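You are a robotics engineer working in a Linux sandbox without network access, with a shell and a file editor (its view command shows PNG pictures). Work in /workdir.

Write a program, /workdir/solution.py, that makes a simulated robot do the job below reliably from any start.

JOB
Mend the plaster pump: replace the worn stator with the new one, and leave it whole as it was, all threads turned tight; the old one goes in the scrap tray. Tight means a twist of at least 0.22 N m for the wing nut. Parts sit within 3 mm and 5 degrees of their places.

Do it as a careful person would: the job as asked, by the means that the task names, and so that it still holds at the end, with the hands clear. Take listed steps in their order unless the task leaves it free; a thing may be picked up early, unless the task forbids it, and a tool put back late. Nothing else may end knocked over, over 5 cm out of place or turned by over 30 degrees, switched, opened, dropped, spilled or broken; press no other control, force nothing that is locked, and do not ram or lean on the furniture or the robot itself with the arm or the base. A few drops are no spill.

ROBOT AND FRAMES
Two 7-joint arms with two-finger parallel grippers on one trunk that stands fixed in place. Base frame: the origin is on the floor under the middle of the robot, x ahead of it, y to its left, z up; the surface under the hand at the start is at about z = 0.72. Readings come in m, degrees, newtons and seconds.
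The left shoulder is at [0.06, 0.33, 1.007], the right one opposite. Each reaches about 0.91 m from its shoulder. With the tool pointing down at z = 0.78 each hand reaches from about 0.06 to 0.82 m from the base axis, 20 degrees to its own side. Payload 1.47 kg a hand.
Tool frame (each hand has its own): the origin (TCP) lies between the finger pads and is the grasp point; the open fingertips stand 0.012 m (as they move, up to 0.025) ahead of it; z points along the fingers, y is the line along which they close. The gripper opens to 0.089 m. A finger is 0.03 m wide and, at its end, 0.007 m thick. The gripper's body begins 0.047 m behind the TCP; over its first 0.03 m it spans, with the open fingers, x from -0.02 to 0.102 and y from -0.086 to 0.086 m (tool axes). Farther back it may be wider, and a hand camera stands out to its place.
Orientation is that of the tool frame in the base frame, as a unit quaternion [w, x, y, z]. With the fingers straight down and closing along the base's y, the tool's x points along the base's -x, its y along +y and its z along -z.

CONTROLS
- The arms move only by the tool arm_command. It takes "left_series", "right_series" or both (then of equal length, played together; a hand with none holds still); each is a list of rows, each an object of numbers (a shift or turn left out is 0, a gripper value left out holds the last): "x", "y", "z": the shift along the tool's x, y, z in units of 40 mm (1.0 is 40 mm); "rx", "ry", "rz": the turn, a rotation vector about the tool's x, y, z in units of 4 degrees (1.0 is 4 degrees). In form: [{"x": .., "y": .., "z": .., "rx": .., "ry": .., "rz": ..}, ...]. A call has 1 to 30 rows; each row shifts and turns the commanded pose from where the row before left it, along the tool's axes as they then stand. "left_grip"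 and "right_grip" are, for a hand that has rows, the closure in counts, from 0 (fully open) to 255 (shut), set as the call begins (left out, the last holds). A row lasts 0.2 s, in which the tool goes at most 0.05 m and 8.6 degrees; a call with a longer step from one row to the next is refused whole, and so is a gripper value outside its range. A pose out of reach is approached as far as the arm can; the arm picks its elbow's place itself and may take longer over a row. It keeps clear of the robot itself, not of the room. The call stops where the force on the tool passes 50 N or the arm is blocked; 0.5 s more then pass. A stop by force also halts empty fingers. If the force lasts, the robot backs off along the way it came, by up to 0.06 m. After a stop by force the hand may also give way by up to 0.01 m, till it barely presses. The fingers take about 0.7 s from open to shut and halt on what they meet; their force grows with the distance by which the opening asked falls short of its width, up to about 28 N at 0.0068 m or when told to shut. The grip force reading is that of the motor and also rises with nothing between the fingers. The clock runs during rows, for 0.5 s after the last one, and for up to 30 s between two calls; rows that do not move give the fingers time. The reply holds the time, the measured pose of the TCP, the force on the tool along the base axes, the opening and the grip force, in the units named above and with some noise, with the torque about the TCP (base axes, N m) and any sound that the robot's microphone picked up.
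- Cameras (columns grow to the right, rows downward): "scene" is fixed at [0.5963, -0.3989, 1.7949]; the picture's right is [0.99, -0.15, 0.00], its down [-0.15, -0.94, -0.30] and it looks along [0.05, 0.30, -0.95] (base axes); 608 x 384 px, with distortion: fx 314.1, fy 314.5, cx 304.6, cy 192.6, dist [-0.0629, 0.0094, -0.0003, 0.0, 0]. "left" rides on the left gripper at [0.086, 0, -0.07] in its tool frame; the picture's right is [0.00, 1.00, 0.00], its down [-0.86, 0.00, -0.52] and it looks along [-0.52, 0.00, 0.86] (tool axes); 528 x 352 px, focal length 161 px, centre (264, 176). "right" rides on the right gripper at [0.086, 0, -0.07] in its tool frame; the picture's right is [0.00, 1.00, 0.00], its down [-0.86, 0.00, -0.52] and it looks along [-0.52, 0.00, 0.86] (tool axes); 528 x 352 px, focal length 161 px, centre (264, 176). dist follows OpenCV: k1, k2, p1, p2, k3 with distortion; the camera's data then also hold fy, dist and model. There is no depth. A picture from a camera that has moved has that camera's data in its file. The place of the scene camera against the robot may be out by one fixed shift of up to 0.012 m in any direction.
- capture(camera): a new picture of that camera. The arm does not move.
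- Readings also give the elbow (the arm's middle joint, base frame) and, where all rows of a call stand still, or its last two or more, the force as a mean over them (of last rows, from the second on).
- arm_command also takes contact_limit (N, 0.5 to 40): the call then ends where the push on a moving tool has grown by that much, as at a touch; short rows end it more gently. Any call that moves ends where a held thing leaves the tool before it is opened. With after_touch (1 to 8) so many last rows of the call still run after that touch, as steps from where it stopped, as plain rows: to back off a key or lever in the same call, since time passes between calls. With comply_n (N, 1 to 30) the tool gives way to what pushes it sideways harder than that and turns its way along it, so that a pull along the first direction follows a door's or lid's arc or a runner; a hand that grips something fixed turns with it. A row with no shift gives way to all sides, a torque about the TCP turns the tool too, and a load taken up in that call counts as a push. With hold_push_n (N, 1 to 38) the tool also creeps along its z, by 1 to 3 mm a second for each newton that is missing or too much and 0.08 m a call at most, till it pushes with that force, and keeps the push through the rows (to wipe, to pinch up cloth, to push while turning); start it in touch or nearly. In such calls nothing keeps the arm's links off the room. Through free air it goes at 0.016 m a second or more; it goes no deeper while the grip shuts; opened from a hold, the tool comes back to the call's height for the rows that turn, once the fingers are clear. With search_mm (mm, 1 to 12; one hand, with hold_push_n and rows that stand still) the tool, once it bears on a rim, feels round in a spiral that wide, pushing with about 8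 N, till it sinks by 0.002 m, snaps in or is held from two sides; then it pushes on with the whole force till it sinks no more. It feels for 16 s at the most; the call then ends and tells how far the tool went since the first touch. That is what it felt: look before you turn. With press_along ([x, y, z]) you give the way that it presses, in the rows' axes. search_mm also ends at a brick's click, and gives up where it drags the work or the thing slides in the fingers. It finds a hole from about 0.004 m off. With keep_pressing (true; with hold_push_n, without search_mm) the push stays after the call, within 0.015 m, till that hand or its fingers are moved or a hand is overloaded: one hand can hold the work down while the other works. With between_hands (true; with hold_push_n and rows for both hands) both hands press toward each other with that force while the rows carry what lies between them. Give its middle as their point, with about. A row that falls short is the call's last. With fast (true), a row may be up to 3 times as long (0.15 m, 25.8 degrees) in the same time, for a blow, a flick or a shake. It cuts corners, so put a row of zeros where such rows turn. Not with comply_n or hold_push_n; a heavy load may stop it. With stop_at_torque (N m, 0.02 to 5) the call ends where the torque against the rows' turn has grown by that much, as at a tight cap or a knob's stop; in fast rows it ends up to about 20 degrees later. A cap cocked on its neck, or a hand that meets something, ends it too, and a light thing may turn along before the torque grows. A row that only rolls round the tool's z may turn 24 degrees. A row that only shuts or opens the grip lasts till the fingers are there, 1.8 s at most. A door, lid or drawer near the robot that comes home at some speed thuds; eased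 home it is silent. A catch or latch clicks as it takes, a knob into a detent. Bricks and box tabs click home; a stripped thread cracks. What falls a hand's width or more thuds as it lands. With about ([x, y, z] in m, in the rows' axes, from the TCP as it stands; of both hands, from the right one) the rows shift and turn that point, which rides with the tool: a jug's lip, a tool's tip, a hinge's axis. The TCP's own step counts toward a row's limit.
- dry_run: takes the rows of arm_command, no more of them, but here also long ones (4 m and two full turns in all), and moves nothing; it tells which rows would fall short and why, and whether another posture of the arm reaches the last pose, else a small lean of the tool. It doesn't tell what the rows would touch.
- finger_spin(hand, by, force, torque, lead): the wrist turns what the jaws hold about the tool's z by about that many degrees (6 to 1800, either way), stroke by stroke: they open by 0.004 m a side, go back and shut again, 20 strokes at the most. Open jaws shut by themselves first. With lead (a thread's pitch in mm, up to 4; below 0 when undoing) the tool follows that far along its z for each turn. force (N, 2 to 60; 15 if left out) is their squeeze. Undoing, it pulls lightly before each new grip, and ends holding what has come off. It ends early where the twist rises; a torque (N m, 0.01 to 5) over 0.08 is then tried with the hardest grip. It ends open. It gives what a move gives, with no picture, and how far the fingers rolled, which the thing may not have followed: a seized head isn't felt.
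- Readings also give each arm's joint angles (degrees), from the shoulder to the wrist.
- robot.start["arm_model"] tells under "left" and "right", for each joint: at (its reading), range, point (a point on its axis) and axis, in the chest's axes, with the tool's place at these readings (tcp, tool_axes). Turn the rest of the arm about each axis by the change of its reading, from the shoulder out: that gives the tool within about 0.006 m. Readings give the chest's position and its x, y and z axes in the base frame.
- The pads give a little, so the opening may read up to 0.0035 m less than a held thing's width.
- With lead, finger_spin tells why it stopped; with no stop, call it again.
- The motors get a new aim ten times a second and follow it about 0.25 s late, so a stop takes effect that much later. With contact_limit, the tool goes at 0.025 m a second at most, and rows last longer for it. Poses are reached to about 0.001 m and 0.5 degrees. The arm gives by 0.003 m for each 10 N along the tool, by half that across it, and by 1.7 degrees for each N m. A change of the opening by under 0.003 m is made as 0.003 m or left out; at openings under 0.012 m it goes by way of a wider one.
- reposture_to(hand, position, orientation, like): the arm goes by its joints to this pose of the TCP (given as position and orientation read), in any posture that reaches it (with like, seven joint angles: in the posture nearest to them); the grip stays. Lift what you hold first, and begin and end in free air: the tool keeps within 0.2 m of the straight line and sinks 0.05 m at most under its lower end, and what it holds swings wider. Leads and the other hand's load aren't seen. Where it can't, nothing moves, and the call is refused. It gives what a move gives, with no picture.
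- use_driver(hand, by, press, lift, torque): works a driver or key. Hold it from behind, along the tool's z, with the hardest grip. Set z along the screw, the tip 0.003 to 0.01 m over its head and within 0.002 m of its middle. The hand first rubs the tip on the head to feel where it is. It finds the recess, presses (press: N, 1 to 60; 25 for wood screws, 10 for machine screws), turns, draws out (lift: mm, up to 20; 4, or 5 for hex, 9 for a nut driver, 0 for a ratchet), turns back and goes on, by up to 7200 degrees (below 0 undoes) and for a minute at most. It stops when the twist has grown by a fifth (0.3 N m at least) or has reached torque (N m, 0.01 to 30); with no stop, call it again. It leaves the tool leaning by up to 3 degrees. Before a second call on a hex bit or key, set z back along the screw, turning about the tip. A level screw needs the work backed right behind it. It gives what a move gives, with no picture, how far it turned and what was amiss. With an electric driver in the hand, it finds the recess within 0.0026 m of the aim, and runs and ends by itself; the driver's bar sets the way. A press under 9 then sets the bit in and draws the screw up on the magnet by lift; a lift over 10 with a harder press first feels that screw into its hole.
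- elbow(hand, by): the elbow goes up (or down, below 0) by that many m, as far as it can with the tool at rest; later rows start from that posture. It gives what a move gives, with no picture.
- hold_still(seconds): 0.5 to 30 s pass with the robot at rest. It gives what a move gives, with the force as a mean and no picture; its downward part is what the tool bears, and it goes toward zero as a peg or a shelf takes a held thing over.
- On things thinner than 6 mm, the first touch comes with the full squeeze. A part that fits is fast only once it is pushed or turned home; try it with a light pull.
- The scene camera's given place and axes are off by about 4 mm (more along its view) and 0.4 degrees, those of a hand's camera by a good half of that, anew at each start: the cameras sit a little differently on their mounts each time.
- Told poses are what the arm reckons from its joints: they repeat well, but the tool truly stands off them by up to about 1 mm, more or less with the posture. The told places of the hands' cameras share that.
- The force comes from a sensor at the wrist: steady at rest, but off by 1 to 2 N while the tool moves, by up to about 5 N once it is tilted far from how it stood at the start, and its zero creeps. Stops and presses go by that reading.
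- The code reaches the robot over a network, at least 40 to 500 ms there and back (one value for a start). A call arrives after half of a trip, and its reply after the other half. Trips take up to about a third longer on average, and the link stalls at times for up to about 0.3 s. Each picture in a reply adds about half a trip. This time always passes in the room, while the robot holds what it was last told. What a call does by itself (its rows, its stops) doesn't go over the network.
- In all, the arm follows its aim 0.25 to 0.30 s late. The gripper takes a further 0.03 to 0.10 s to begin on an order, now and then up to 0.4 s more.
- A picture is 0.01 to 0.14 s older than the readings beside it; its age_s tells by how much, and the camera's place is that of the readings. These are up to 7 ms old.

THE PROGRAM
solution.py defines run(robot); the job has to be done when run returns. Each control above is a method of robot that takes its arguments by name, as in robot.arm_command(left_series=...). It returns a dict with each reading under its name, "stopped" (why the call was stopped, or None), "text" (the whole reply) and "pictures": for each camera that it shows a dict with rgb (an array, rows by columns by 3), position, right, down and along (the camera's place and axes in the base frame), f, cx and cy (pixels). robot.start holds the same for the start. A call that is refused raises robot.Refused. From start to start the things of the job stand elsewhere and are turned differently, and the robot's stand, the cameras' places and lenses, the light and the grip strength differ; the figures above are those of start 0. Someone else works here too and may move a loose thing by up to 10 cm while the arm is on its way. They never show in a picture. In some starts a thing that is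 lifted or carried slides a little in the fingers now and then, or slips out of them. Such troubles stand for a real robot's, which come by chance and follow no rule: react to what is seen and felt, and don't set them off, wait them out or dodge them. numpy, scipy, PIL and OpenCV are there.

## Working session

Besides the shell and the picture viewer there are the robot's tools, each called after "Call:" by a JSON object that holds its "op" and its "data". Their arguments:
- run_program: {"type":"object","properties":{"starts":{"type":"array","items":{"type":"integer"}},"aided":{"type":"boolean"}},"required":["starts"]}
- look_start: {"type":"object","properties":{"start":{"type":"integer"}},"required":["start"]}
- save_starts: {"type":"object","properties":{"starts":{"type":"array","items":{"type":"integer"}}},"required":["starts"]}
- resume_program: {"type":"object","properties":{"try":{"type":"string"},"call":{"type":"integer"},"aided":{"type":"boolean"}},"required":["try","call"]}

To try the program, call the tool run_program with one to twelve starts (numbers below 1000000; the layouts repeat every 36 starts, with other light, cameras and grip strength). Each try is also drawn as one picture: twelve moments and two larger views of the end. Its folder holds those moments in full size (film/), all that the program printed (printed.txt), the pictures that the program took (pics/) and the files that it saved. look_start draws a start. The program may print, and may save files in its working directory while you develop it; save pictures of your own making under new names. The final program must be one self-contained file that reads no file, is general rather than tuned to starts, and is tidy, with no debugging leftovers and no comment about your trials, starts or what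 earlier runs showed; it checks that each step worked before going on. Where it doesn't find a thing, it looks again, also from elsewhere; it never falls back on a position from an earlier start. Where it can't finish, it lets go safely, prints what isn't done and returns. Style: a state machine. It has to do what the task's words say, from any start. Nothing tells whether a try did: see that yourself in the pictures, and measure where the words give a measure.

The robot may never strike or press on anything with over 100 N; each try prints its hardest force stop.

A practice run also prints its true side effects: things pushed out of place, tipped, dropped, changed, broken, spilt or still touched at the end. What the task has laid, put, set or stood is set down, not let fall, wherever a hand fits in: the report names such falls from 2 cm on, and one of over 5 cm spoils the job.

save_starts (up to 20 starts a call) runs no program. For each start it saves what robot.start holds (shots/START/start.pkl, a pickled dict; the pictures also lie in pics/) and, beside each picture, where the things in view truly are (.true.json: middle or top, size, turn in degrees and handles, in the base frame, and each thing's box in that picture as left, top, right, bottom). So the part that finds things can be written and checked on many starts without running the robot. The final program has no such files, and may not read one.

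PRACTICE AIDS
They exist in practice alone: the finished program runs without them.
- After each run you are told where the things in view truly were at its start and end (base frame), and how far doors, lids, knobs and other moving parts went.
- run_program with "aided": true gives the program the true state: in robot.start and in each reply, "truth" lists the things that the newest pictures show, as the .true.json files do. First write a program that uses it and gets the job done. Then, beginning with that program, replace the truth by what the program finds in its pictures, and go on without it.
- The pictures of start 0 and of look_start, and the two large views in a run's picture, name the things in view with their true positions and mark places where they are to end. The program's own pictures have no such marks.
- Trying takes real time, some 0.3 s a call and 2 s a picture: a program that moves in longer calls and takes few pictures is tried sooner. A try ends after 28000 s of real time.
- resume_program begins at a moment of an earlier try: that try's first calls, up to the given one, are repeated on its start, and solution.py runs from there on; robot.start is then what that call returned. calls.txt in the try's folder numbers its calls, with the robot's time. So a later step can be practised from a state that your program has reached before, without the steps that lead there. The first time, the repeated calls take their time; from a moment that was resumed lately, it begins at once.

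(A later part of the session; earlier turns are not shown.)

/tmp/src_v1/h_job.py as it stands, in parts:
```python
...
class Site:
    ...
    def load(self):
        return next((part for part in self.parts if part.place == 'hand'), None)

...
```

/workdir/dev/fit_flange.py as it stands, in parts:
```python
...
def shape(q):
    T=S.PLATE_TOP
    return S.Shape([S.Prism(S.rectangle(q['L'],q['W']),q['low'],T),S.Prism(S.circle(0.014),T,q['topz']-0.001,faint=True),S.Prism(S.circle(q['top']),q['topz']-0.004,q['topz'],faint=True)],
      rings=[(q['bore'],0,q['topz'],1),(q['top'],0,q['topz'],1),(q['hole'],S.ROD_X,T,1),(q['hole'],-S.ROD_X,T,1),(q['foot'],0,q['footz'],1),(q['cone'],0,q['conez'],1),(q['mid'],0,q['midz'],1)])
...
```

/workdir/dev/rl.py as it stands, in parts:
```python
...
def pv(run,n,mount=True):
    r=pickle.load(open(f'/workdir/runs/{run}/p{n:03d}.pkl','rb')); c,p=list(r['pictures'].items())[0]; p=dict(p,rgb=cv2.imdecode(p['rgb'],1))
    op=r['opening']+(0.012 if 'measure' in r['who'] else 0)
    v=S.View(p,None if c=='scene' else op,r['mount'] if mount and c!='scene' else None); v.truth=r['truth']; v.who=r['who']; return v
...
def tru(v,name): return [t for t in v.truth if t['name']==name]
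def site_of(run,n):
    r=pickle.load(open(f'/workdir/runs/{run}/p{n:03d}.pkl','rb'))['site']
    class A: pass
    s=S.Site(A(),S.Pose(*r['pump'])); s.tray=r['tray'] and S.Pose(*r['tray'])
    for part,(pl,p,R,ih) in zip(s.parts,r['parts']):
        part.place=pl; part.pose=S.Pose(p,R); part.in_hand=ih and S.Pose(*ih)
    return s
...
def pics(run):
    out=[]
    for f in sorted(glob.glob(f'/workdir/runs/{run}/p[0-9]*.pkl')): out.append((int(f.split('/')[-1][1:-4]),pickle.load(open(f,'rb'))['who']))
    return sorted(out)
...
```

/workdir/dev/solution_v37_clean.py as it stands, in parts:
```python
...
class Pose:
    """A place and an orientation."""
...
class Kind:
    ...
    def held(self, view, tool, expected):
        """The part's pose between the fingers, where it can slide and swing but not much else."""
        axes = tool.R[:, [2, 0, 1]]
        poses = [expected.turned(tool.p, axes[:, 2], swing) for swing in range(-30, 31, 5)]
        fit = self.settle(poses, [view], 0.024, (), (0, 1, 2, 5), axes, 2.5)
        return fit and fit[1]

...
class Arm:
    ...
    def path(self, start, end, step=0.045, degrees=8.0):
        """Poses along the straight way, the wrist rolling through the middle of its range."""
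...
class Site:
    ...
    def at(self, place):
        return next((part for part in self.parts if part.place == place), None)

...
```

Call:
{"op": "run_program", "data": {"starts": [227,228,229,230,231,232,233,234,235,236,237,238]}}

```text
start 227: the program ran to its end; ended at 996 s after 394 calls; force stops 0; side effects: none; picture: runs/035_start227/film.png
truly, at the start (base frame, m): new stator middle [0.753, 0.363, 0.77], turned 8.0 degrees; outlet flange middle [0.615, 0.315, 0.869], turned 0.0 degrees; wing nut middle [0.557, 0.315, 0.867], turned 0.0 degrees; wing nut middle [0.673, 0.315, 0.867], turned 0.0 degrees; worn stator middle [0.615, 0.315, 0.796], turned 0.0 degrees; worm scrap top [0.417, 0.371, 0.724], turned -21.0 degrees; scrap tray middle [0.417, 0.371, 0.737], turned -21.0 degrees
truly, at the end (base frame, m): new stator middle [0.614, 0.314, 0.796], turned 38.0 degrees; outlet flange middle [0.614, 0.315, 0.869], turned 1.0 degrees; wing nut middle [0.557, 0.315, 0.867], turned -115.0 degrees; wing nut middle [0.673, 0.315, 0.867], turned -138.0 degrees; worn stator middle [0.41, 0.374, 0.774], turned -1.0 degrees; worm scrap top [0.417, 0.371, 0.724], turned -21.0 degrees
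unscrew_nut: the part slipped out of the fingers
start_nut: the part slipped out of the fingers
start_nut: the part slipped out of the fingers
start_nut: the part slipped out of the fingers
nut tightened to 0.35 N m
nut tightened to 0.46 N m
nut tightened to 0.39 N m
nut tightened to 0.56 N m
the pump is mended

start 228: the program ran to its end; ended at 914 s after 379 calls; force stops 0; side effects: none; picture: runs/035_start228/film.png
truly, at the start (base frame, m): new stator middle [0.729, -0.296, 0.77], turned 105.0 degrees; outlet flange middle [0.658, -0.141, 0.869], turned -45.0 degrees; wing nut middle [0.617, -0.1, 0.867], turned -45.0 degrees; wing nut middle [0.699, -0.182, 0.867], turned -45.0 degrees; worn stator middle [0.658, -0.141, 0.796], turned -45.0 degrees; worm scrap top [0.523, -0.006, 0.724], turned -53.0 degrees
truly, at the end (base frame, m): new stator middle [0.658, -0.141, 0.796], turned 90.0 degrees; outlet flange middle [0.658, -0.141, 0.869], turned -45.0 degrees; wing nut middle [0.617, -0.1, 0.867], turned 82.0 degrees; wing nut middle [0.699, -0.182, 0.867], turned -122.0 degrees; worn stator middle [0.523, -0.002, 0.774], turned 0.0 degrees; worm scrap top [0.523, -0.006, 0.724], turned -53.0 degrees
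truly, parts that move: caulking gun trigger turns from 0 (shut) to 24 (open) degrees: -0 at the start, -0 to -0 on the way, -0 at the end
start_nut: the part slipped out of the fingers
nut tightened to 0.36 N m
nut tightened to 0.49 N m
nut tightened to 0.40 N m
nut tightened to 0.56 N m
the pump is mended

start 229: the program ran to its end; ended at 825 s after 346 calls; force stops 0; side effects: none; picture: runs/035_start229/film.png
truly, at the start (base frame, m): new stator middle [0.785, -0.295, 0.77], turned -63.0 degrees; outlet flange middle [0.658, -0.141, 0.869], turned -45.0 degrees; wing nut middle [0.617, -0.1, 0.867], turned -45.0 degrees; wing nut middle [0.699, -0.182, 0.867], turned -45.0 degrees; worn stator middle [0.658, -0.141, 0.796], turned -45.0 degrees; worm scrap top [0.482, -0.04, 0.724], turned -46.0 degrees; scrap tray middle [0.482, -0.04, 0.737], turned -46.0 degrees
truly, at the end (base frame, m): new stator middle [0.657, -0.14, 0.796], turned -93.0 degrees; outlet flange middle [0.658, -0.141, 0.869], turned -45.0 degrees; wing nut middle [0.617, -0.1, 0.867], turned 95.0 degrees; wing nut middle [0.699, -0.182, 0.867], turned 52.0 degrees; worn stator middle [0.486, -0.033, 0.774], turned 90.0 degrees; worm scrap top [0.482, -0.04, 0.724], turned -46.0 degrees; caulking gun trigger middle [0.405, 0.616, 0.845], turned to -0.0 degrees (shut 0.0, open 24.0)
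truly, parts that move: caulking gun trigger turns from 0 (shut) to 24 (open) degrees: -0 at the start, -0 to -0 on the way, -0 at the end
scrap_stator: the arm does not get there
nut tightened to 0.36 N m
nut tightened to 0.48 N m
nut tightened to 0.35 N m
nut tightened to 0.59 N m
the pump is mended

start 230: the program ran to its end; ended at 760 s after 324 calls; force stops 0; side effects: none; picture: runs/035_start230/film.png
truly, at the start (base frame, m): new stator middle [0.7, 0.457, 0.77], turned 108.0 degrees; outlet flange middle [0.565, 0.415, 0.869], turned 0.0 degrees; wing nut middle [0.507, 0.415, 0.867], turned 0.0 degrees; wing nut middle [0.623, 0.415, 0.867], turned 0.0 degrees; worn stator middle [0.565, 0.415, 0.796], turned 0.0 degrees; worm scrap top [0.374, 0.348, 0.724], turned 16.0 degrees; pump leaflet middle [0.62, 0.686, 0.853], turned 14.0 degrees; scrap tray middle [0.374, 0.348, 0.737], turned 16.0 degrees
truly, at the end (base frame, m): new stator middle [0.566, 0.416, 0.796], turned 107.0 degrees; outlet flange middle [0.565, 0.415, 0.869], turned 0.0 degrees; wing nut middle [0.507, 0.415, 0.867], turned 71.0 degrees; wing nut middle [0.623, 0.415, 0.867], turned 52.0 degrees; worn stator middle [0.372, 0.348, 0.774], turned -15.0 degrees; worm scrap top [0.374, 0.348, 0.724], turned 16.0 degrees
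nut tightened to 0.35 N m
nut tightened to 0.56 N m
nut tightened to 0.41 N m
nut tightened to 0.60 N m
the pump is mended

start 231: the program ran to its end; ended at 831 s after 329 calls; force stops 0; side effects: none; picture: runs/035_start231/film.png
truly, at the start (base frame, m): new stator middle [0.724, 0.404, 0.77], turned 77.0 degrees; outlet flange middle [0.565, 0.415, 0.869], turned 0.0 degrees; wing nut middle [0.507, 0.415, 0.867], turned 0.0 degrees; wing nut middle [0.623, 0.415, 0.867], turned 0.0 degrees; worn stator middle [0.565, 0.415, 0.796], turned 0.0 degrees; worm scrap top [0.375, 0.338, 0.724], turned -2.0 degrees; scrap tray middle [0.375, 0.338, 0.737], turned -2.0 degrees
truly, at the end (base frame, m): new stator middle [0.564, 0.415, 0.796], turned 91.0 degrees; outlet flange middle [0.565, 0.415, 0.869], turned 0.0 degrees; wing nut middle [0.507, 0.415, 0.867], turned -108.0 degrees; wing nut middle [0.623, 0.415, 0.867], turned 49.0 degrees; worn stator middle [0.373, 0.34, 0.774], turned -15.0 degrees; worm scrap top [0.375, 0.338, 0.724], turned -2.0 degrees
nut tightened to 0.40 N m
nut tightened to 0.53 N m
nut tightened to 0.41 N m
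nut tightened to 0.61 N m
the pump is mended

start 232: the program ran to its end; ended at 778 s after 323 calls; force stops 0; side effects: none; picture: runs/035_start232/film.png
truly, at the start (base frame, m): new stator middle [0.785, -0.323, 0.77], turned -31.0 degrees; outlet flange middle [0.658, -0.212, 0.869], turned -45.0 degrees; wing nut middle [0.617, -0.171, 0.867], turned -45.0 degrees; wing nut middle [0.699, -0.253, 0.867], turned -45.0 degrees; worn stator middle [0.658, -0.212, 0.796], turned -45.0 degrees; worm scrap top [0.566, -0.028, 0.724], turned -56.0 degrees; scrap tray middle [0.566, -0.028, 0.737], turned -56.0 degrees; pump leaflet middle [0.817, 0.06, 0.853], turned -51.0 degrees
truly, at the end (base frame, m): new stator middle [0.657, -0.212, 0.796], turned -61.0 degrees; outlet flange middle [0.657, -0.213, 0.869], turned -45.0 degrees; wing nut middle [0.617, -0.171, 0.867], turned 74.0 degrees; wing nut middle [0.699, -0.253, 0.867], turned 51.0 degrees; worn stator middle [0.565, -0.026, 0.774], turned 0.0 degrees; worm scrap top [0.566, -0.028, 0.724], turned -56.0 degrees; caulking gun middle [0.465, 0.521, 0.846], turned -45.0 degrees
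nut tightened to 0.35 N m
nut tightened to 0.55 N m
nut tightened to 0.42 N m
nut tightened to 0.62 N m
the pump is mended

start 233: the program ran to its end; ended at 779 s after 320 calls; force stops 0; side effects: none; picture: runs/035_start233/film.png
truly, at the start (base frame, m): new stator middle [0.749, -0.405, 0.77], turned -128.0 degrees; outlet flange middle [0.658, -0.212, 0.869], turned -45.0 degrees; wing nut middle [0.617, -0.171, 0.867], turned -45.0 degrees; wing nut middle [0.699, -0.253, 0.867], turned -45.0 degrees; worn stator middle [0.658, -0.212, 0.796], turned -45.0 degrees; worm scrap top [0.451, -0.168, 0.724], turned -74.0 degrees; scrap tray middle [0.451, -0.168, 0.737], turned -74.0 degrees
truly, at the end (base frame, m): new stator middle [0.658, -0.211, 0.796], turned -158.0 degrees; outlet flange middle [0.657, -0.212, 0.869], turned -45.0 degrees; wing nut middle [0.617, -0.171, 0.867], turned 79.0 degrees; wing nut middle [0.699, -0.253, 0.867], turned 51.0 degrees; worn stator middle [0.452, -0.165, 0.774], turned -14.0 degrees; worm scrap top [0.451, -0.168, 0.724], turned -74.0 degrees; caulking gun trigger middle [0.405, 0.545, 0.845], turned to -0.0 degrees (shut 0.0, open 24.0); caulking gun middle [0.465, 0.521, 0.846], turned -45.0 degrees
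truly, parts that move: caulking gun trigger turns from 0 (shut) to 24 (open) degrees: -0 at the start, -0 to -0 on the way, -0 at the end
nut tightened to 0.34 N m
nut tightened to 0.42 N m
nut tightened to 0.38 N m
nut tightened to 0.56 N m
the pump is mended

start 234: the program ran to its end; ended at 994 s after 414 calls; force stops 0; side effects: none; picture: runs/035_start234/film.png
truly, at the start (base frame, m): new stator middle [0.693, 0.398, 0.77], turned 23.0 degrees; outlet flange middle [0.615, 0.265, 0.869], turned 0.0 degrees; wing nut middle [0.557, 0.265, 0.867], turned 0.0 degrees; wing nut middle [0.673, 0.265, 0.867], turned 0.0 degrees; worn stator middle [0.615, 0.265, 0.796], turned 0.0 degrees; worm scrap top [0.398, 0.183, 0.724], turned -8.0 degrees; pump leaflet middle [0.546, 0.56, 0.853], turned -1.0 degrees
truly, at the end (base frame, m): new stator middle [0.615, 0.265, 0.796], turned 68.0 degrees; outlet flange middle [0.615, 0.265, 0.869], turned 0.0 degrees; wing nut middle [0.557, 0.265, 0.867], turned -127.0 degrees; wing nut middle [0.673, 0.265, 0.867], turned 39.0 degrees; worn stator middle [0.397, 0.183, 0.774], turned -30.0 degrees; worm scrap top [0.398, 0.183, 0.724], turned -8.0 degrees
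fit_stator: the part slipped out of the fingers
fit_flange: the part slipped out of the fingers
start_nut: the part slipped out of the fingers
nut tightened to 0.38 N m
nut tightened to 0.47 N m
nut tightened to 0.36 N m
nut tightened to 0.58 N m
the pump is mended

start 235: the program ran to its end; ended at 751 s after 322 calls; force stops 0; side effects: none; picture: runs/035_start235/film.png
truly, at the start (base frame, m): new stator middle [0.797, -0.113, 0.77], turned -42.0 degrees; outlet flange middle [0.658, -0.141, 0.869], turned -45.0 degrees; wing nut middle [0.617, -0.1, 0.867], turned -45.0 degrees; wing nut middle [0.699, -0.182, 0.867], turned -45.0 degrees; worn stator middle [0.658, -0.141, 0.796], turned -45.0 degrees; worm scrap top [0.495, -0.001, 0.724], turned -44.0 degrees; scrap tray middle [0.495, -0.001, 0.737], turned -44.0 degrees
truly, at the end (base frame, m): new stator middle [0.657, -0.141, 0.796], turned -73.0 degrees; outlet flange middle [0.658, -0.141, 0.869], turned -45.0 degrees; wing nut middle [0.617, -0.1, 0.867], turned 85.0 degrees; wing nut middle [0.699, -0.182, 0.867], turned 54.0 degrees; worn stator middle [0.494, 0.001, 0.774], turned 15.0 degrees; worm scrap top [0.495, -0.001, 0.724], turned -44.0 degrees; caulking gun trigger middle [0.405, 0.616, 0.845], turned to -0.0 degrees (shut 0.0, open 24.0)
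truly, parts that move: caulking gun trigger turns from 0 (shut) to 24 (open) degrees: -0 at the start, -0 to -0 on the way, -0 at the end
nut tightened to 0.42 N m
nut tightened to 0.55 N m
nut tightened to 0.45 N m
nut tightened to 0.63 N m
the pump is mended

start 236: the program ran to its end; ended at 1089 s after 417 calls; force stops 0; side effects: none; picture: runs/035_start236/film.png
truly, at the start (base frame, m): new stator middle [0.627, -0.291, 0.77], turned 11.0 degrees; outlet flange middle [0.658, -0.141, 0.869], turned -45.0 degrees; wing nut middle [0.617, -0.1, 0.867], turned -45.0 degrees; wing nut middle [0.699, -0.182, 0.867], turned -45.0 degrees; worn stator middle [0.658, -0.141, 0.796], turned -45.0 degrees; worm scrap top [0.465, -0.025, 0.724], turned -38.0 degrees; scrap tray middle [0.465, -0.025, 0.737], turned -38.0 degrees
truly, at the end (base frame, m): new stator middle [0.658, -0.141, 0.796], turned -4.0 degrees; outlet flange middle [0.658, -0.141, 0.869], turned -45.0 degrees; wing nut middle [0.617, -0.1, 0.867], turned 79.0 degrees; wing nut middle [0.699, -0.182, 0.867], turned -124.0 degrees; worn stator middle [0.465, -0.024, 0.774], turned 0.0 degrees; worm scrap top [0.465, -0.025, 0.724], turned -38.0 degrees; caulking gun trigger middle [0.405, 0.616, 0.845], turned to -0.0 degrees (shut 0.0, open 24.0)
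truly, parts that move: caulking gun trigger turns from 0 (shut) to 24 (open) degrees: -0 at the start, -0 to -0 on the way, -0 at the end
fit_flange: the part slipped out of the fingers
fit_flange: the part slipped out of the fingers
start_nut: the wing nut is not where it was
nut tightened to 0.43 N m
nut tightened to 0.56 N m
nut tightened to 0.49 N m
nut tightened to 0.63 N m
the pump is mended

start 237: the program ran to its end; ended at 842 s after 322 calls; force stops 0; side effects: none; picture: runs/035_start237/film.png
truly, at the start (base frame, m): new stator middle [0.686, 0.382, 0.77], turned -123.0 degrees; outlet flange middle [0.615, 0.265, 0.869], turned 0.0 degrees; wing nut middle [0.557, 0.265, 0.867], turned 0.0 degrees; wing nut middle [0.673, 0.265, 0.867], turned 0.0 degrees; worn stator middle [0.615, 0.265, 0.796], turned 0.0 degrees; worm scrap top [0.411, 0.155, 0.724], turned 29.0 degrees; scrap tray middle [0.411, 0.155, 0.737], turned 29.0 degrees; pump leaflet middle [0.598, 0.664, 0.853], turned 1.0 degrees
truly, at the end (base frame, m): new stator middle [0.615, 0.265, 0.796], turned -122.0 degrees; outlet flange middle [0.616, 0.265, 0.869], turned 0.0 degrees; wing nut middle [0.557, 0.265, 0.867], turned 53.0 degrees; wing nut middle [0.673, 0.265, 0.867], turned 38.0 degrees; worn stator middle [0.406, 0.158, 0.774], turned -30.0 degrees; worm scrap top [0.411, 0.155, 0.724], turned 29.0 degrees
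nut tightened to 0.36 N m
nut tightened to 0.51 N m
nut tightened to 0.41 N m
nut tightened to 0.58 N m
the pump is mended

start 238: the program ran to its end; ended at 829 s after 360 calls; force stops 0; side effects: none; picture: runs/035_start238/film.png
truly, at the start (base frame, m): new stator middle [0.566, 0.336, 0.77], turned -59.0 degrees; outlet flange middle [0.515, 0.465, 0.869], turned 0.0 degrees; wing nut middle [0.457, 0.465, 0.867], turned 0.0 degrees; wing nut middle [0.573, 0.465, 0.867], turned 0.0 degrees; worn stator middle [0.515, 0.465, 0.796], turned 0.0 degrees; worm scrap top [0.327, 0.542, 0.724], turned -11.0 degrees; scrap tray middle [0.327, 0.542, 0.737], turned -11.0 degrees
truly, at the end (base frame, m): new stator middle [0.516, 0.465, 0.796], turned -44.0 degrees; outlet flange middle [0.515, 0.464, 0.869], turned 0.0 degrees; wing nut middle [0.457, 0.465, 0.867], turned 83.0 degrees; wing nut middle [0.573, 0.465, 0.867], turned 57.0 degrees; worn stator middle [0.326, 0.54, 0.774], turned 29.0 degrees; worm scrap top [0.327, 0.542, 0.724], turned -11.0 degrees
fit_flange: the part slipped in the fingers
fit_flange: the part slipped in the fingers
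nut tightened to 0.40 N m
nut tightened to 0.47 N m
nut tightened to 0.35 N m
nut tightened to 0.57 N m
the pump is mended
```

View /workdir/runs/035_start229/film.png

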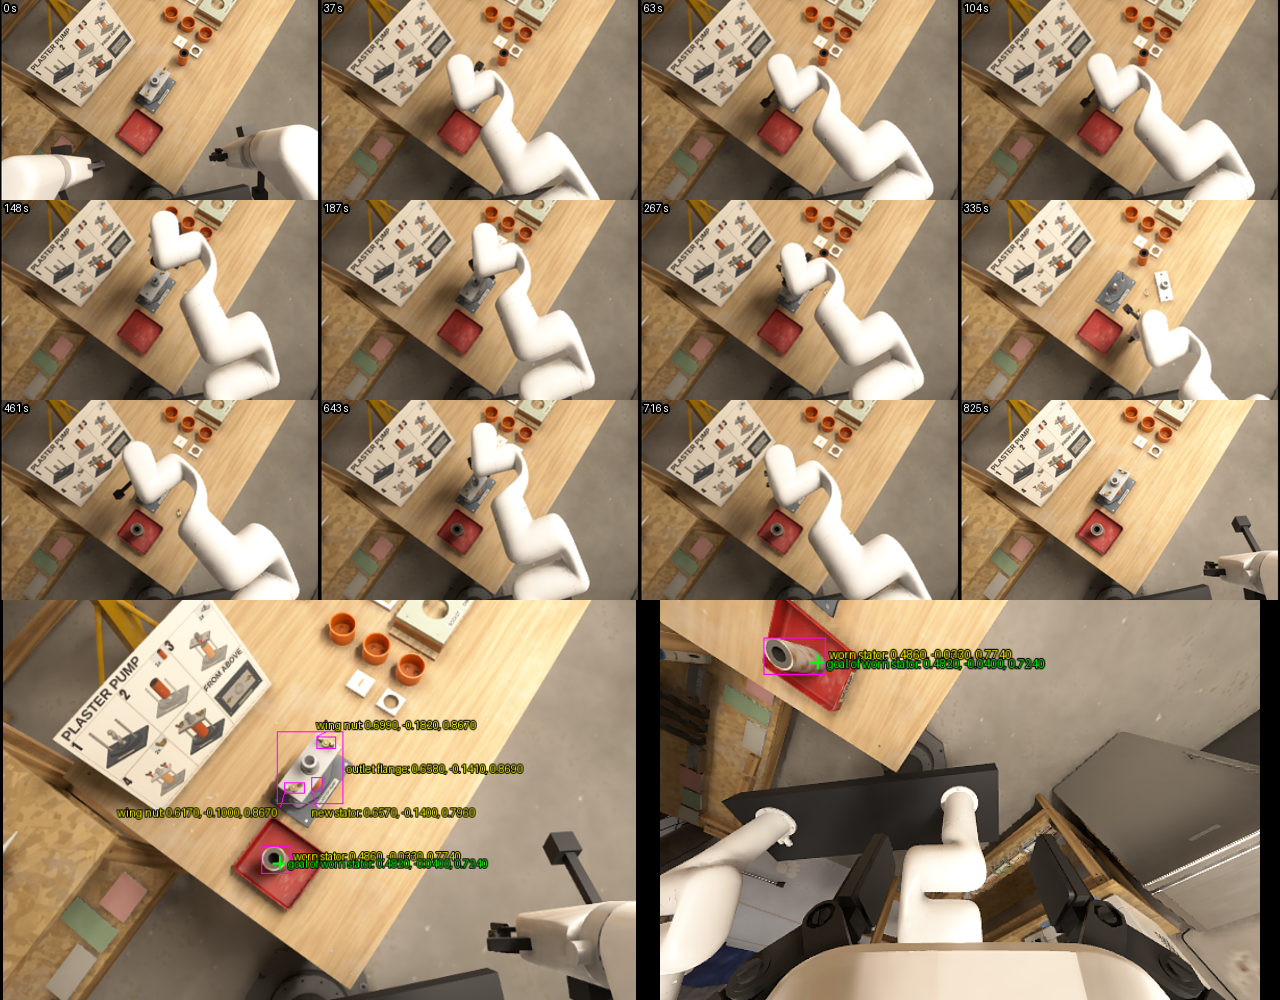

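View /workdir/runs/035_start234/film.png

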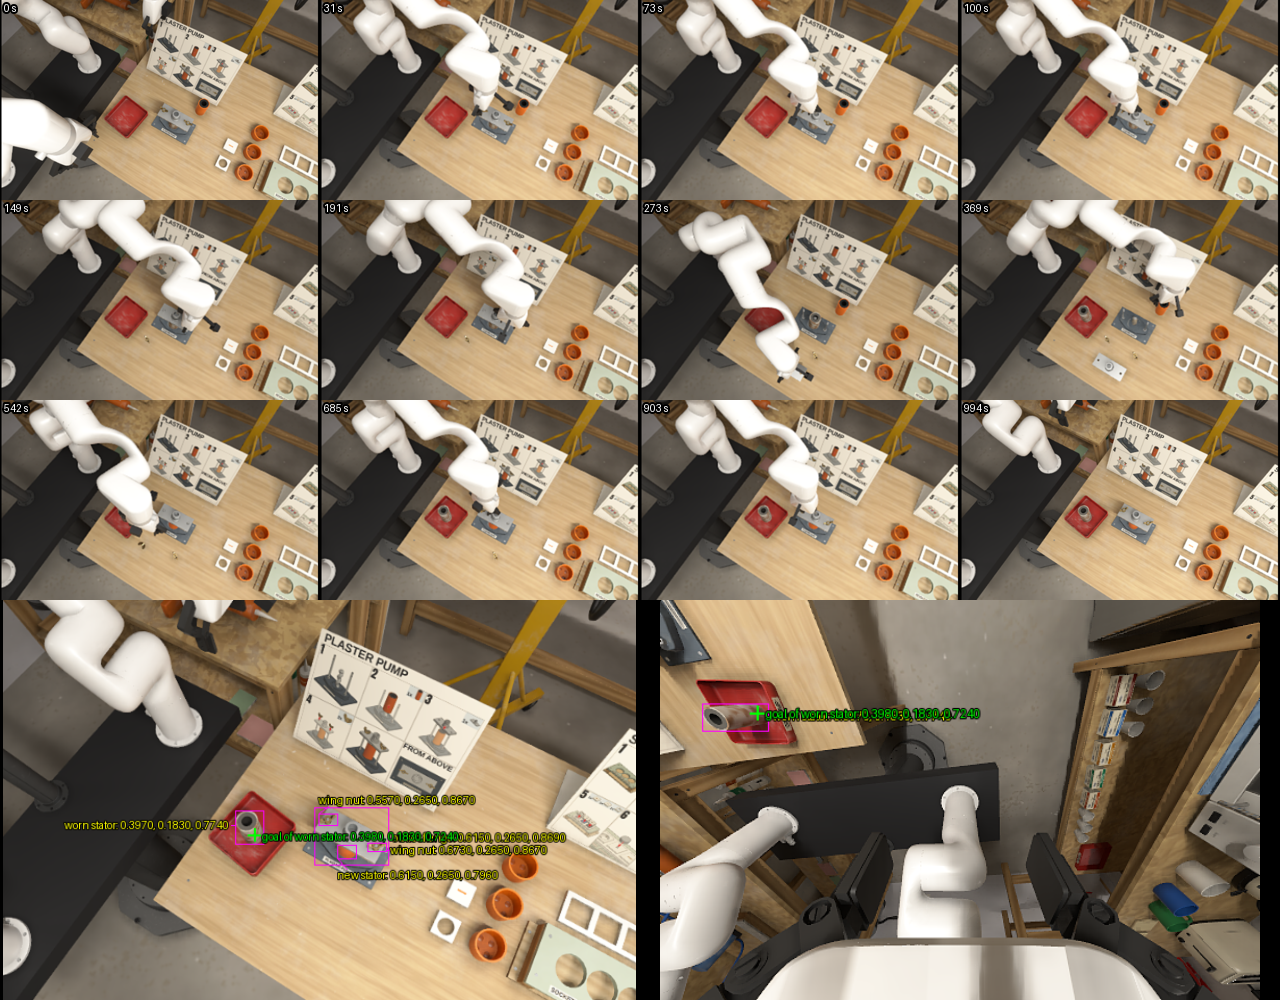

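```bash
cd /workdir; cp solution.py dev/solution_v38_clean.py; cp -r src dev/src_v38; sed -n 92,135p runs/035_start229/calls.txt; ls runs/035_start229 runs/035_start229/pics | head -70
```

```text
92 261.6 s arm_command
93 262.5 s arm_command
94 263.6 s arm_command
95 266.9 s arm_command
96 268.4 s arm_command
97 268.6 s capture
98 271.0 s arm_command
99 272.1 s arm_command
100 276.9 s arm_command
101 277.0 s capture
102 278.2 s arm_command
103 279.1 s arm_command
104 283.4 s arm_command
105 284.9 s arm_command
106 286.4 s arm_command
107 289.8 s arm_command
108 290.7 s arm_command
109 291.6 s arm_command
110 292.9 s arm_command
111 296.2 s arm_command
112 297.7 s arm_command
113 300.6 s arm_command
114 301.7 s arm_command
115 306.1 s arm_command
116 306.3 s capture
117 308.4 s arm_command
118 308.6 s capture
119 309.7 s arm_command
120 310.6 s arm_command
121 318.1 s arm_command
122 319.4 s arm_command
123 324.2 s arm_command
124 326.5 s reposture_to
125 328.2 s arm_command
126 333.8 s arm_command
127 334.0 s capture
128 335.1 s arm_command
129 336.0 s arm_command
130 340.3 s arm_command
131 341.8 s arm_command
132 343.1 s arm_command
133 345.5 s arm_command
134 345.6 s capture
135 346.8 s arm_command
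runs/035_start229:
calls.txt
film
film.png
pics
printed.txt
solution.py

runs/035_start229/pics:
000_left.json
000_left.png
000_right.json
000_right.png
000_scene.json
000_scene.png
006_right.json
006_right.png
009_right.json
009_right.png
011_right.json
011_right.png
014_right.json
014_right.png
016_right.json
016_right.png
019_right.json
019_right.png
129_right.json
129_right.png
133_right.json
133_right.png
150_right.json
150_right.png
152_right.json
152_right.png
162_right.json
162_right.png
170_right.json
170_right.png
180_right.json
180_right.png
182_right.json
182_right.png
189_right.json
189_right.png
191_right.json
191_right.png
199_right.json
199_right.png
202_right.json
202_right.png
208_right.json
208_right.png
212_right.json
212_right.png
221_right.json
221_right.png
223_right.json
223_right.png
229_right.json
229_right.png
234_right.json
234_right.png
286_right.json
286_right.png
391_right.json
391_right.png
393_right.json
393_right.png
395_right.json
```

```bash
cd /workdir; cat > solution.py <<'E'
def run(robot):
    print(robot.start.get('text'))
    print({k: v for k, v in robot.start.items() if k.startswith('right') or k == 'stopped'})
    print(robot.arm_command(right_series=[{}, {}])['text'])
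E
python3 - <<'E'
import json,numpy as np
for n in (129,133,150,152):
    d=json.load(open(f'/workdir/runs/035_start229/pics/{n}_right.json')); print(n,{k:d[k] for k in d if k in('position','right','down','along')})
E
```

```text
129 {'position': [0.7183, -0.2013, 0.9358], 'right': [-0.7059, -0.7083, 0.0051], 'down': [-0.6027, 0.6042, 0.5212], 'along': [-0.3722, 0.3648, -0.8534]}
133 {'position': [0.7248, -0.3697, 0.8579], 'right': [0.0018, -1.0, 0.0036], 'down': [-0.8514, 0.0003, 0.5245], 'along': [-0.5245, -0.004, -0.8514]}
150 {'position': [0.5562, 0.0042, 0.9803], 'right': [0.5001, -0.8659, -0.0077], 'down': [-0.7403, -0.4322, 0.5149], 'along': [-0.4492, -0.2518, -0.8572]}
152 {'position': [0.5565, 0.0042, 0.9253], 'right': [0.5001, -0.8659, -0.0075], 'down': [-0.7405, -0.4321, 0.5148], 'along': [-0.449, -0.2519, -0.8573]}
```

Call:
{"op": "resume_program", "data": {"try": "035_start229", "call": 120, "aided": true}}

```text
start 229: the program ran to its end; ended at 312 s after 1 calls; force stops 0; side effects: worm worn is still touched; picture: runs/036_start229/film.png
truly, at the start (base frame, m): new stator middle [0.785, -0.295, 0.77], turned -63.0 degrees; outlet flange middle [0.658, -0.141, 0.869], turned -45.0 degrees; wing nut middle [0.617, -0.1, 0.867], turned -45.0 degrees; wing nut middle [0.699, -0.182, 0.867], turned -45.0 degrees; worn stator middle [0.658, -0.141, 0.796], turned -45.0 degrees; worm scrap top [0.482, -0.04, 0.724], turned -46.0 degrees; scrap tray middle [0.482, -0.04, 0.737], turned -46.0 degrees
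truly, at the end (base frame, m): new stator middle [0.785, -0.295, 0.77], turned -63.0 degrees; outlet flange middle [0.64, -0.371, 0.747], turned 0.0 degrees; wing nut middle [0.622, -0.282, 0.731], turned 0.0 degrees; wing nut middle [0.534, -0.229, 0.731], turned 0.0 degrees; worn stator middle [0.483, -0.037, 0.774], turned 0.0 degrees; worm scrap top [0.482, -0.04, 0.724], turned -46.0 degrees; scrap tray middle [0.482, -0.04, 0.737], turned -46.0 degrees; pump leaflet middle [0.859, 0.132, 0.853], turned -48.0 degrees; caulking gun trigger middle [0.405, 0.616, 0.845], turned to -0.0 degrees (shut 0.0, open 24.0)
truly, parts that move: caulking gun trigger turns from 0 (shut) to 24 (open) degrees: -0 at the start, -0 to -0 on the way, -0 at the end
clock: 310.6
left_position: [0.2998, 0.36, 1.2003]
left_orientation: [0.001, 0.998, 0.063, 0.001]
left_ft_force: [-0.1, 0.3, -0.3]
left_torque: [-0.04, 0.0, -0.01]
left_opening: 0.0889
left_gripper_force: 0.0
left_joint angles: [-6.6, -37.8, -0.3, 110.4, -0.1, 107.3, 0.3]
left_elbow: [-0.0769, 0.315, 1.2711]
right_position: [0.4829, -0.0369, 0.8426]
right_orientation: [-0.004, 0.965, 0.261, 0.0]
right_ft_force: [-2.7, -2.7, 11.2]
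right_torque: [-0.13, 0.04, -0.04]
right_opening: 0.0499
right_gripper_force: 28.5
right_joint angles: [19.9, 17.9, 15.4, 116.6, -5.9, 46.0, 8.5]
right_elbow: [0.1851, -0.2701, 1.27]
right joints allow a turn about the tool's z of: [180.0, -220.0]
chest position: [-0.0003, 0.0, 1.007]
chest axes: [[1.0, 0.0, 0.0002], [0.0, 1.0, 0.0], [-0.0002, 0.0, 1.0]]
{'stopped': None, 'right_position': [0.4829, -0.0369, 0.8426], 'right_orientation': [-0.004, 0.965, 0.261, 0.0], 'right_ft_force': [-2.7, -2.7, 11.2], 'right_torque': [-0.13, 0.04, -0.04], 'right_opening': 0.0499, 'right_gripper_force': 28.5, 'right_joint angles': [19.9, 17.9, 15.4, 116.6, -5.9, 46.0, 8.5], 'right_elbow': [0.1851, -0.2701, 1.27], "right joints allow a turn about the tool's z of": [180.0, -220.0]}
clock: 311.7
left_position: [0.2998, 0.36, 1.2003]
left_orientation: [0.001, 0.998, 0.063, 0.001]
left_ft_force: [-0.1, 0.3, -0.2]
left_mean force: [-0.08, 0.23, -0.16]
left_torque: [-0.04, -0.01, -0.01]
left_opening: 0.0889
left_gripper_force: 0.0
left_joint angles: [-6.6, -37.8, -0.3, 110.4, -0.1, 107.3, 0.3]
left_elbow: [-0.0769, 0.315, 1.2711]
right_position: [0.483, -0.0369, 0.8426]
right_orientation: [-0.005, 0.965, 0.261, 0.001]
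right_ft_force: [-2.5, -2.7, 10.8]
right_mean force: [-2.57, -2.59, 10.87]
right_torque: [-0.08, -0.01, -0.02]
right_opening: 0.0499
right_gripper_force: 27.8
right_joint angles: [19.9, 17.9, 15.5, 116.6, -5.9, 46.0, 8.4]
right_elbow: [0.1851, -0.2701, 1.27]
right joints allow a turn about the tool's z of: [180.0, -220.0]
chest position: [-0.0003, 0.0, 1.007]
chest axes: [[1.0, 0.0, 0.0002], [0.0, 1.0, 0.0], [-0.0002, 0.0, 1.0]]
```

```bash
cd /workdir; cp dev/solution_v38_clean.py solution.py
```

```text
(no output)
```

```bash
cd /workdir; python3 - <<'E'
from PIL import Image
ims=[Image.open(f'runs/035_start229/pics/{n}_right.png') for n in (150,152,162,170)]
w,h=ims[0].size
o=Image.new('RGB',(2*w,2*h))
for i,m in enumerate(ims): o.paste(m,((i%2)*w,(i//2)*h))
o.resize((3*w,3*h),Image.LANCZOS).save('/tmp/m.png')
E
cat runs/035_start229/pics/152_right.json; cat dev/t_held.py | head -40
```

```text
{"position": [0.5565, 0.0042, 0.9253], "right": [0.5001, -0.8659, -0.0075], "down": [-0.7405, -0.4321, 0.5148], "along": [-0.449, -0.2519, -0.8573], "f": 161.4, "cx": 264.0, "cy": 176.0, "age_s": 0.03}import sys; sys.path.insert(0,'/workdir/dev')
from rl import *
for run in [d.split('/')[-1] for a in sys.argv[1:] for d in sorted(glob.glob('/workdir/runs/'+a+'*'))]:
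    recs={r[0]:r for r in pickle.load(open(f'/workdir/runs/{run}/recs.pkl','rb'))}; out=[]
    for n,w in pics(run):
        if 'measure' not in w: continue
        v=pv(run,n); s=site_of(run,n); part=s.at('hand'); r=recs[max(k for k in recs if k<n)]; tool=S.Pose(r[3],r[4])
        pose=part.kind.held(v,tool,tool*part.in_hand); t=tru(v,{'flange':'outlet flange'}.get(part.name,part.name))
        if not t: continue
        out.append(part.name[:2]+(str(np.round((pose(part.kind.middle)-t[0]['centre'])*1e3).astype(int)) if pose else 'FAIL%d'%n))
    print(run,*out)
```

View /tmp/m.png

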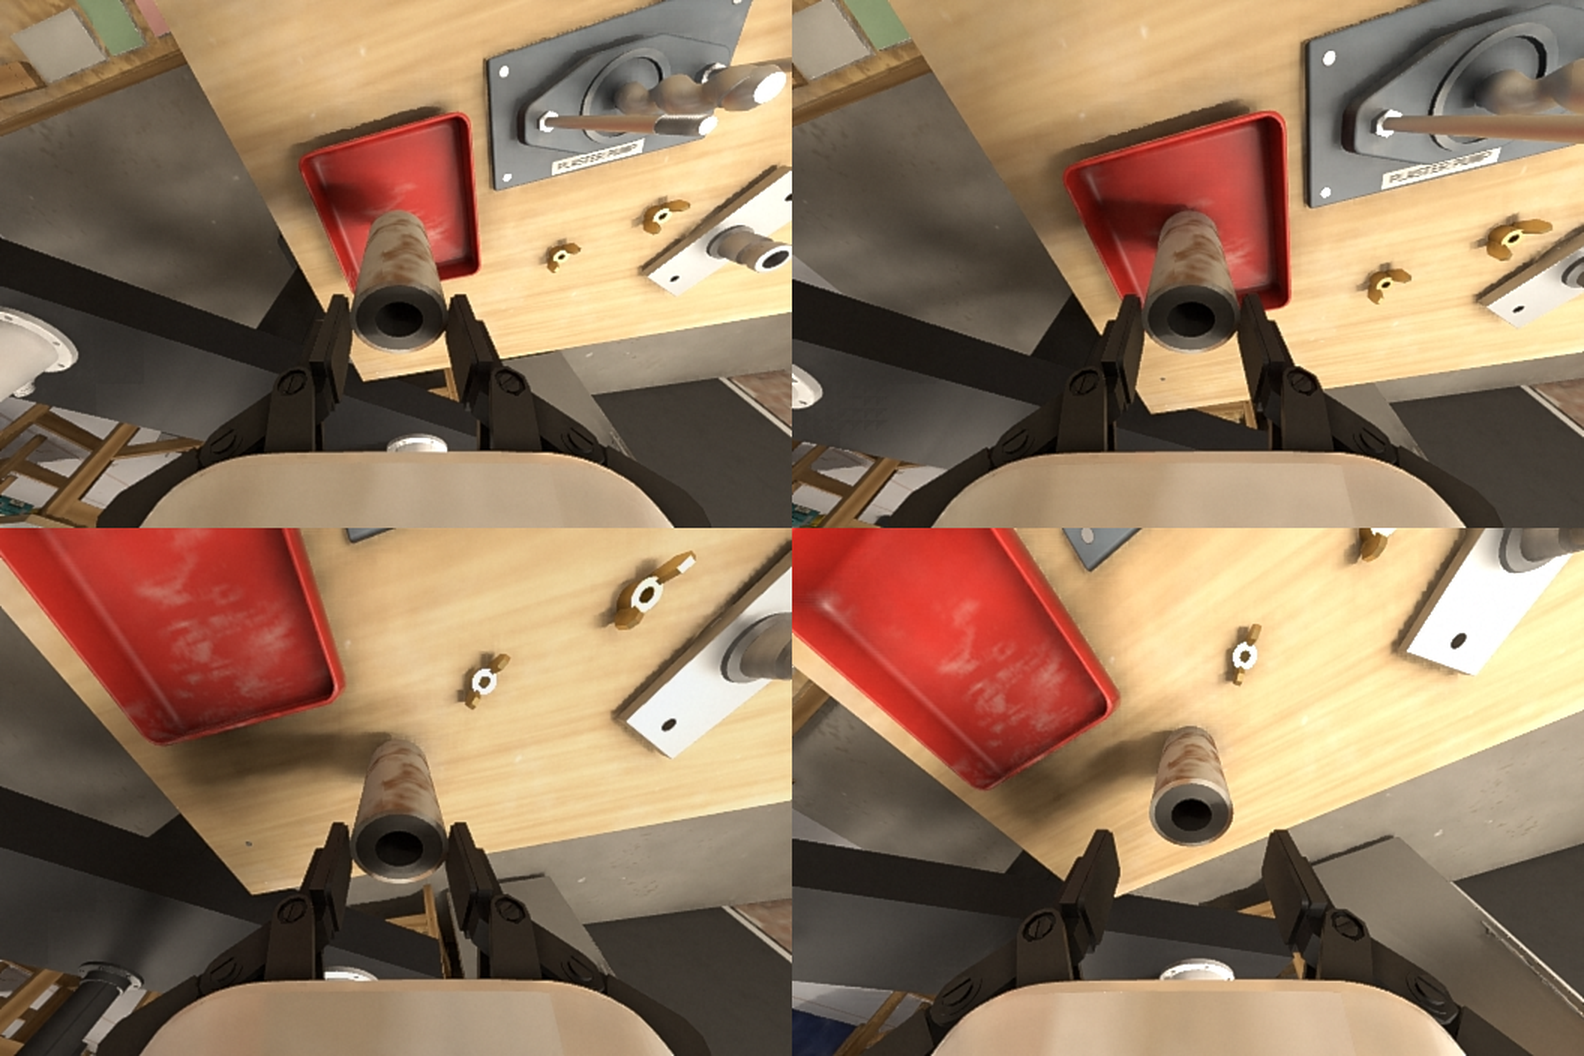

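```bash
cd /workdir; cat dev/rl.py; cat > dev/t_held.py <<'E'
import sys; sys.path.insert(0,'/workdir/dev')
from rl import *
import time
for run in [d.split('/')[-1] for a in sys.argv[1:] for d in sorted(glob.glob('/workdir/runs/'+a+'*'))]:
    try: recs={r[0]:r for r in pickle.load(open(f'/workdir/runs/{run}/recs.pkl','rb'))}
    except Exception: continue
    out=[]; t0=time.time()
    for n,w in pics(run):
        if 'measure' not in w: continue
        v=pv(run,n); s=site_of(run,n); part=s.at('hand'); r=recs[max(k for k in recs if k<n)]; tool=S.Pose(r[3],r[4])
        exp=tool*part.in_hand
        t=tru(v,{'flange':'outlet flange'}.get(part.name,part.name))
        if not t: continue
        pose=part.kind.held(v,tool,exp)
        c=np.array(t[0]['centre']); sl=np.linalg.norm(exp(part.shape.middle)-c)*1e3
        e=np.linalg.norm(pose(part.shape.middle)-c)*1e3 if pose else -1
        out.append('%s%d:%.0f/%s'%(part.name[:1],n,sl,'FAIL' if e<0 else '%.0f%s'%(e,'!!' if e>3 else '')))
    print(run,*out,'%.0fs'%(time.time()-t0),flush=True)
E
cd dev; export OMP_NUM_THREADS=1; (timeout 550 python3 t_held.py 034 031 > /tmp/h1.txt 2>&1 & timeout 550 python3 t_held.py 028 029 > /tmp/h2.txt 2>&1; wait); cat /tmp/h1.txt /tmp/h2.txt
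```

```text
import sys; sys.path.insert(0,'/workdir/dev')
from t_fit import *
def pv(run,n,mount=True):
    r=pickle.load(open(f'/workdir/runs/{run}/p{n:03d}.pkl','rb')); c,p=list(r['pictures'].items())[0]; p=dict(p,rgb=cv2.imdecode(p['rgb'],1))
    op=r['opening']+(0.012 if 'measure' in r['who'] else 0)
    v=S.View(p,None if c=='scene' else op,r['mount'] if mount and c!='scene' else None); v.truth=r['truth']; v.who=r['who']; return v
def bgr(v): return v.rgb[:,:,::-1].astype(np.uint8)
def tru(v,name): return [t for t in v.truth if t['name']==name]
def site_of(run,n):
    r=pickle.load(open(f'/workdir/runs/{run}/p{n:03d}.pkl','rb'))['site']
    class A: pass
    s=S.Site(A(),S.Pose(*r['pump'])); s.tray=r['tray'] and S.Pose(*r['tray'])
    for part,(pl,p,R,ih) in zip(s.parts,r['parts']):
        part.place=pl; part.pose=S.Pose(p,R); part.in_hand=ih and S.Pose(*ih)
    return s
import glob
def pics(run):
    out=[]
    for f in sorted(glob.glob(f'/workdir/runs/{run}/p[0-9]*.pkl')): out.append((int(f.split('/')[-1][1:-4]),pickle.load(open(f,'rb'))['who']))
    return sorted(out)
_B={}
def bench_of(run):
    if run not in _B:
        P=pics(run); ns=[n for n,w in P if w.startswith(('find_pump','survey'))][-6:]; nxt=[n for n,w in P if n>ns[-1]][0]
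        s=site_of(run,nxt); s0=S.Site(s.arm,s.pump); s0.tray=s.tray; s0.new.pose,s0.new.place=s.new.pose,s.new.place
        m=pickle.load(open(f'/workdir/runs/{run}/p{nxt:03d}.pkl','rb'))['mount']; V=[pv(run,n) for n in ns]
        for v in V: v.remount(m)
        _B[run]=S.Bench(V,s.pump.p,s0.prisms(),s0.new.shape.placed(s0.new.pose)+[q for n in s0.nuts for q in S.Shape([S.Prism(S.circle(0.02),0,0.023)]).placed(n.seat)])
    return _B[run]
def scans(run):
    ns=[n for n,w in pics(run) if 'scan' in w]; return [ns[i:i+3] for i in range(0,len(ns)-2,3)]
034_start207 f97:2/2 f101:2/1 w118:7/3 n134:1/2 n136:2/2 n141:1/FAIL f153:1/1 f155:2/2 f161:2/2 1s
034_start216 f100:0/1 f104:5/1 w121:1/1 n137:1/1 n139:1/1 n145:1/1 f167:2/1 f169:1/1 f175:1/1 f177:1/1 2s
034_start217 f97:2/2 f101:2/1 w118:1/2 n134:2/2 n136:2/2 n142:1/2 f154:2/2 f156:2/2 f162:2/2 1s
034_start218 f96:0/2 f100:1/1 w117:1/2 n133:1/2 n135:2/2 n141:2/2 f153:0/1 f155:2/2 f161:2/1 1s
034_start219 f98:1/1 f102:4/2 w119:6/2 n134:0/1 n153:1/1 n155:3/3 n161:2/2 f173:1/1 f175:2/2 f181:2/2 1s
034_start220 f96:1/1 f100:1/1 w117:1/1 n133:1/2 n135:1/1 n141:1/1 f153:1/1 f155:2/1 f161:0/1 1s
034_start221 f97:1/1 f101:1/1 w118:1/1 n134:1/1 n136:1/1 n142:0/0 f154:0/0 f156:1/1 f162:1/1 1s
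034_start222 f97:0/1 f101:1/1 w118:1/1 n134:1/1 n136:1/1 n142:1/1 f154:1/1 f156:1/1 f162:1/1 1s
034_start223 f97:1/1 f101:1/1 w118:0/1 n134:1/1 n136:1/2 n142:1/1 f154:1/1 f156:1/0 f162:1/1 f164:1/1 1s
034_start224 f113:1/1 f117:2/1 w134:3/2 n150:1/1 n181:7/2 n196:1/2 n198:2/2 n204:2/2 f216:1/2 f218:1/1 f224:1/2 2s
034_start225 f97:1/1 f101:1/1 w118:1/1 n134:1/1 n136:1/1 n142:0/0 f154:1/1 f156:0/1 f162:1/0 1s
034_start226 f97:1/0 f101:1/1 w118:1/1 n134:2/1 n136:1/1 n142:1/0 f154:1/1 f156:1/1 f162:2/1 f164:0/1 2s
031_start144 f100:0/1 f104:1/0 w121:1/1 n152:1/1 n154:1/1 n160:1/1 f172:0/1 f174:2/1 f180:1/1 2s
031_start145 f104:1/1 f108:1/1 w125:5/1 n141:0/1 n143:1/2 n149:6/1 f161:0/1 f163:1/1 f169:1/1 f171:3/2 2s
031_start148 f116:1/1 f120:1/1 w156:3/1 n172:1/2 n174:2/2 n180:1/2 f192:1/1 f194:2/1 f200:1/1 1s
031_start149 f189:1/1 f193:1/2 w228:0/0 n244:1/2 n246:0/1 n252:1/1 f264:1/1 f266:1/1 f272:1/1 1s
031_start153 f127:0/0 w177:3/1 n193:1/1 n195:1/0 n201:1/1 f213:0/1 f216:1/0 f222:1/1 1s
031_start154 f115:0/1 w139:0/1 n155:0/1 n157:1/1 n163:1/1 f175:1/1 f177:1/1 f183:0/1 f185:1/1 1s
031_start155 f116:1/1 f120:2/1 w137:1/1 n153:1/1 n184:1/1 n198:1/1 n200:1/2 n206:2/FAIL f218:0/1 f240:2/2 f264:0/FAIL f280:0/1 f282:2/1 f288:1/1 2s
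031_start156 f100:2/2 f104:2/1 w141:2/2 n182:2/2 n184:2/2 n190:2/2 f202:2/2 f204:1/1 f210:2/2 1s
028_start129 f97:1/1 w121:1/1 n136:0/1 n138:1/1 n144:1/1 f156:0/1 f158:1/1 f164:2/1 f166:2/1 1s
028_start132 f133:1/2 w158:1/1 n174:2/2 n176:1/1 n182:2/2 f194:2/1 f214:2/2 f218:23/2 f233:2/2 f235:2/2 f241:2/4!! f243:4/4!! f245:4/1 2s
028_start133 f97:1/1 f101:1/1 w150:3/1 n176:0/2 n198:4/1 n213:0/1 n215:1/1 n221:1/0 f243:1/1 f263:1/0 f265:2/1 f271:1/0 f273:1/1 2s
028_start135 f97:1/2 f101:2/2 w118:1/1 n134:2/2 n155:4/2 n179:1/3!! n195:1/2 n197:2/2 n203:2/FAIL f215:1/2 f235:1/2 f237:2/2 f243:1/2 f245:2/2 2s
028_start136 f105:0/1 f109:2/2 w126:1/1 n142:1/1 1s
028_start137 f101:1/2 f105:2/1 w122:1/2 n138:1/1 n140:2/1 n146:1/1 f158:1/1 f179:1/1 f181:1/1 f187:2/2 1s
028_start138 f165:1/2 f169:2/1 w186:1/1 n202:1/2 n204:2/2 n210:3/2 f222:1/1 f224:1/2 f230:1/1 1s
028_start139 f112:1/1 w136:1/1 n152:2/2 n154:2/2 n159:2/1 f171:3/2 f173:2/1 f179:2/2 1s
028_start140 f98:2/2 f102:2/2 w119:2/2 n135:1/1 n137:2/2 n143:1/FAIL f155:1/2 f185:1/2 f187:2/2 f193:3/3 2s
028_start141 f97:1/1 w161:1/1 n177:1/1 n179:1/2 n185:1/1 f197:0/1 f199:1/1 f205:2/2 1s
028_start142 f101:1/1 f120:1/1 f124:1/1 w141:0/2 n157:1/1 n159:2/1 n165:2/1 f177:2/1 f179:1/1 f185:1/1 2s
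028_start143 f145:1/1 f149:2/1 w228:2/2 w249:4/2 w270:4/2 w291:4/2 w312:3/2 w333:2/3 w354:3/3 w375:3/2 w396:3/2 w417:3/3 w547:5/FAIL w568:4/4!! w589:3/6!! w593:6/4!! 2s
029_start143 f116:1/2 f120:3/1 w137:1/2 n164:1/2 n166:2/2 n172:2/2 f194:1/1 f196:0/1 f202:1/1 f204:2/1 2s
029_start144 0s
029_start145 f143:0/1 f147:2/1 w163:1/1 n179:1/1 n181:1/1 n187:1/1 f199:0/1 f218:1/1 f220:1/1 f226:1/1 2s
029_start146 f118:0/1 f122:1/1 w139:1/2 n155:1/1 n157:1/1 n163:1/1 f175:1/1 f177:2/1 f183:2/1 f185:1/1 1s
029_start147 f104:3/3!! f108:2/2 w125:4/3!! n141:3/3!! n143:3/2 n149:2/2 f161:3/3 f163:7/3 f169:2/2 1s
029_start148 0s
029_start149 f105:1/1 f109:2/2 f115:4/FAIL w132:0/1 n159:1/1 n161:1/1 n167:1/2 f179:2/2 f181:1/1 f187:1/1 1s
029_start150 f115:0/0 w138:1/1 n154:1/1 n156:1/1 n162:1/2 f174:1/0 f176:1/1 f182:0/1 1s
029_start151 f140:0/1 f144:1/1 w161:1/1 n177:1/1 n179:1/0 n185:0/1 f197:1/0 f199:0/1 f205:0/1 1s
029_start152 f98:1/2 f102:2/2 w138:2/2 n154:0/1 n156:2/2 n162:2/2 f174:1/1 f176:1/2 f182:2/2 f184:2/2 1s
029_start153 f315:0/1 f319:1/0 w336:0/1 n352:1/1 n354:2/1 n360:1/1 f372:1/0 f374:2/0 f380:1/0 f382:1/1 1s
029_start154 f104:0/1 f108:1/1 w125:1/1 n141:1/1 n143:1/1 n149:1/1 f161:1/1 f163:1/0 f169:1/1 1s
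```

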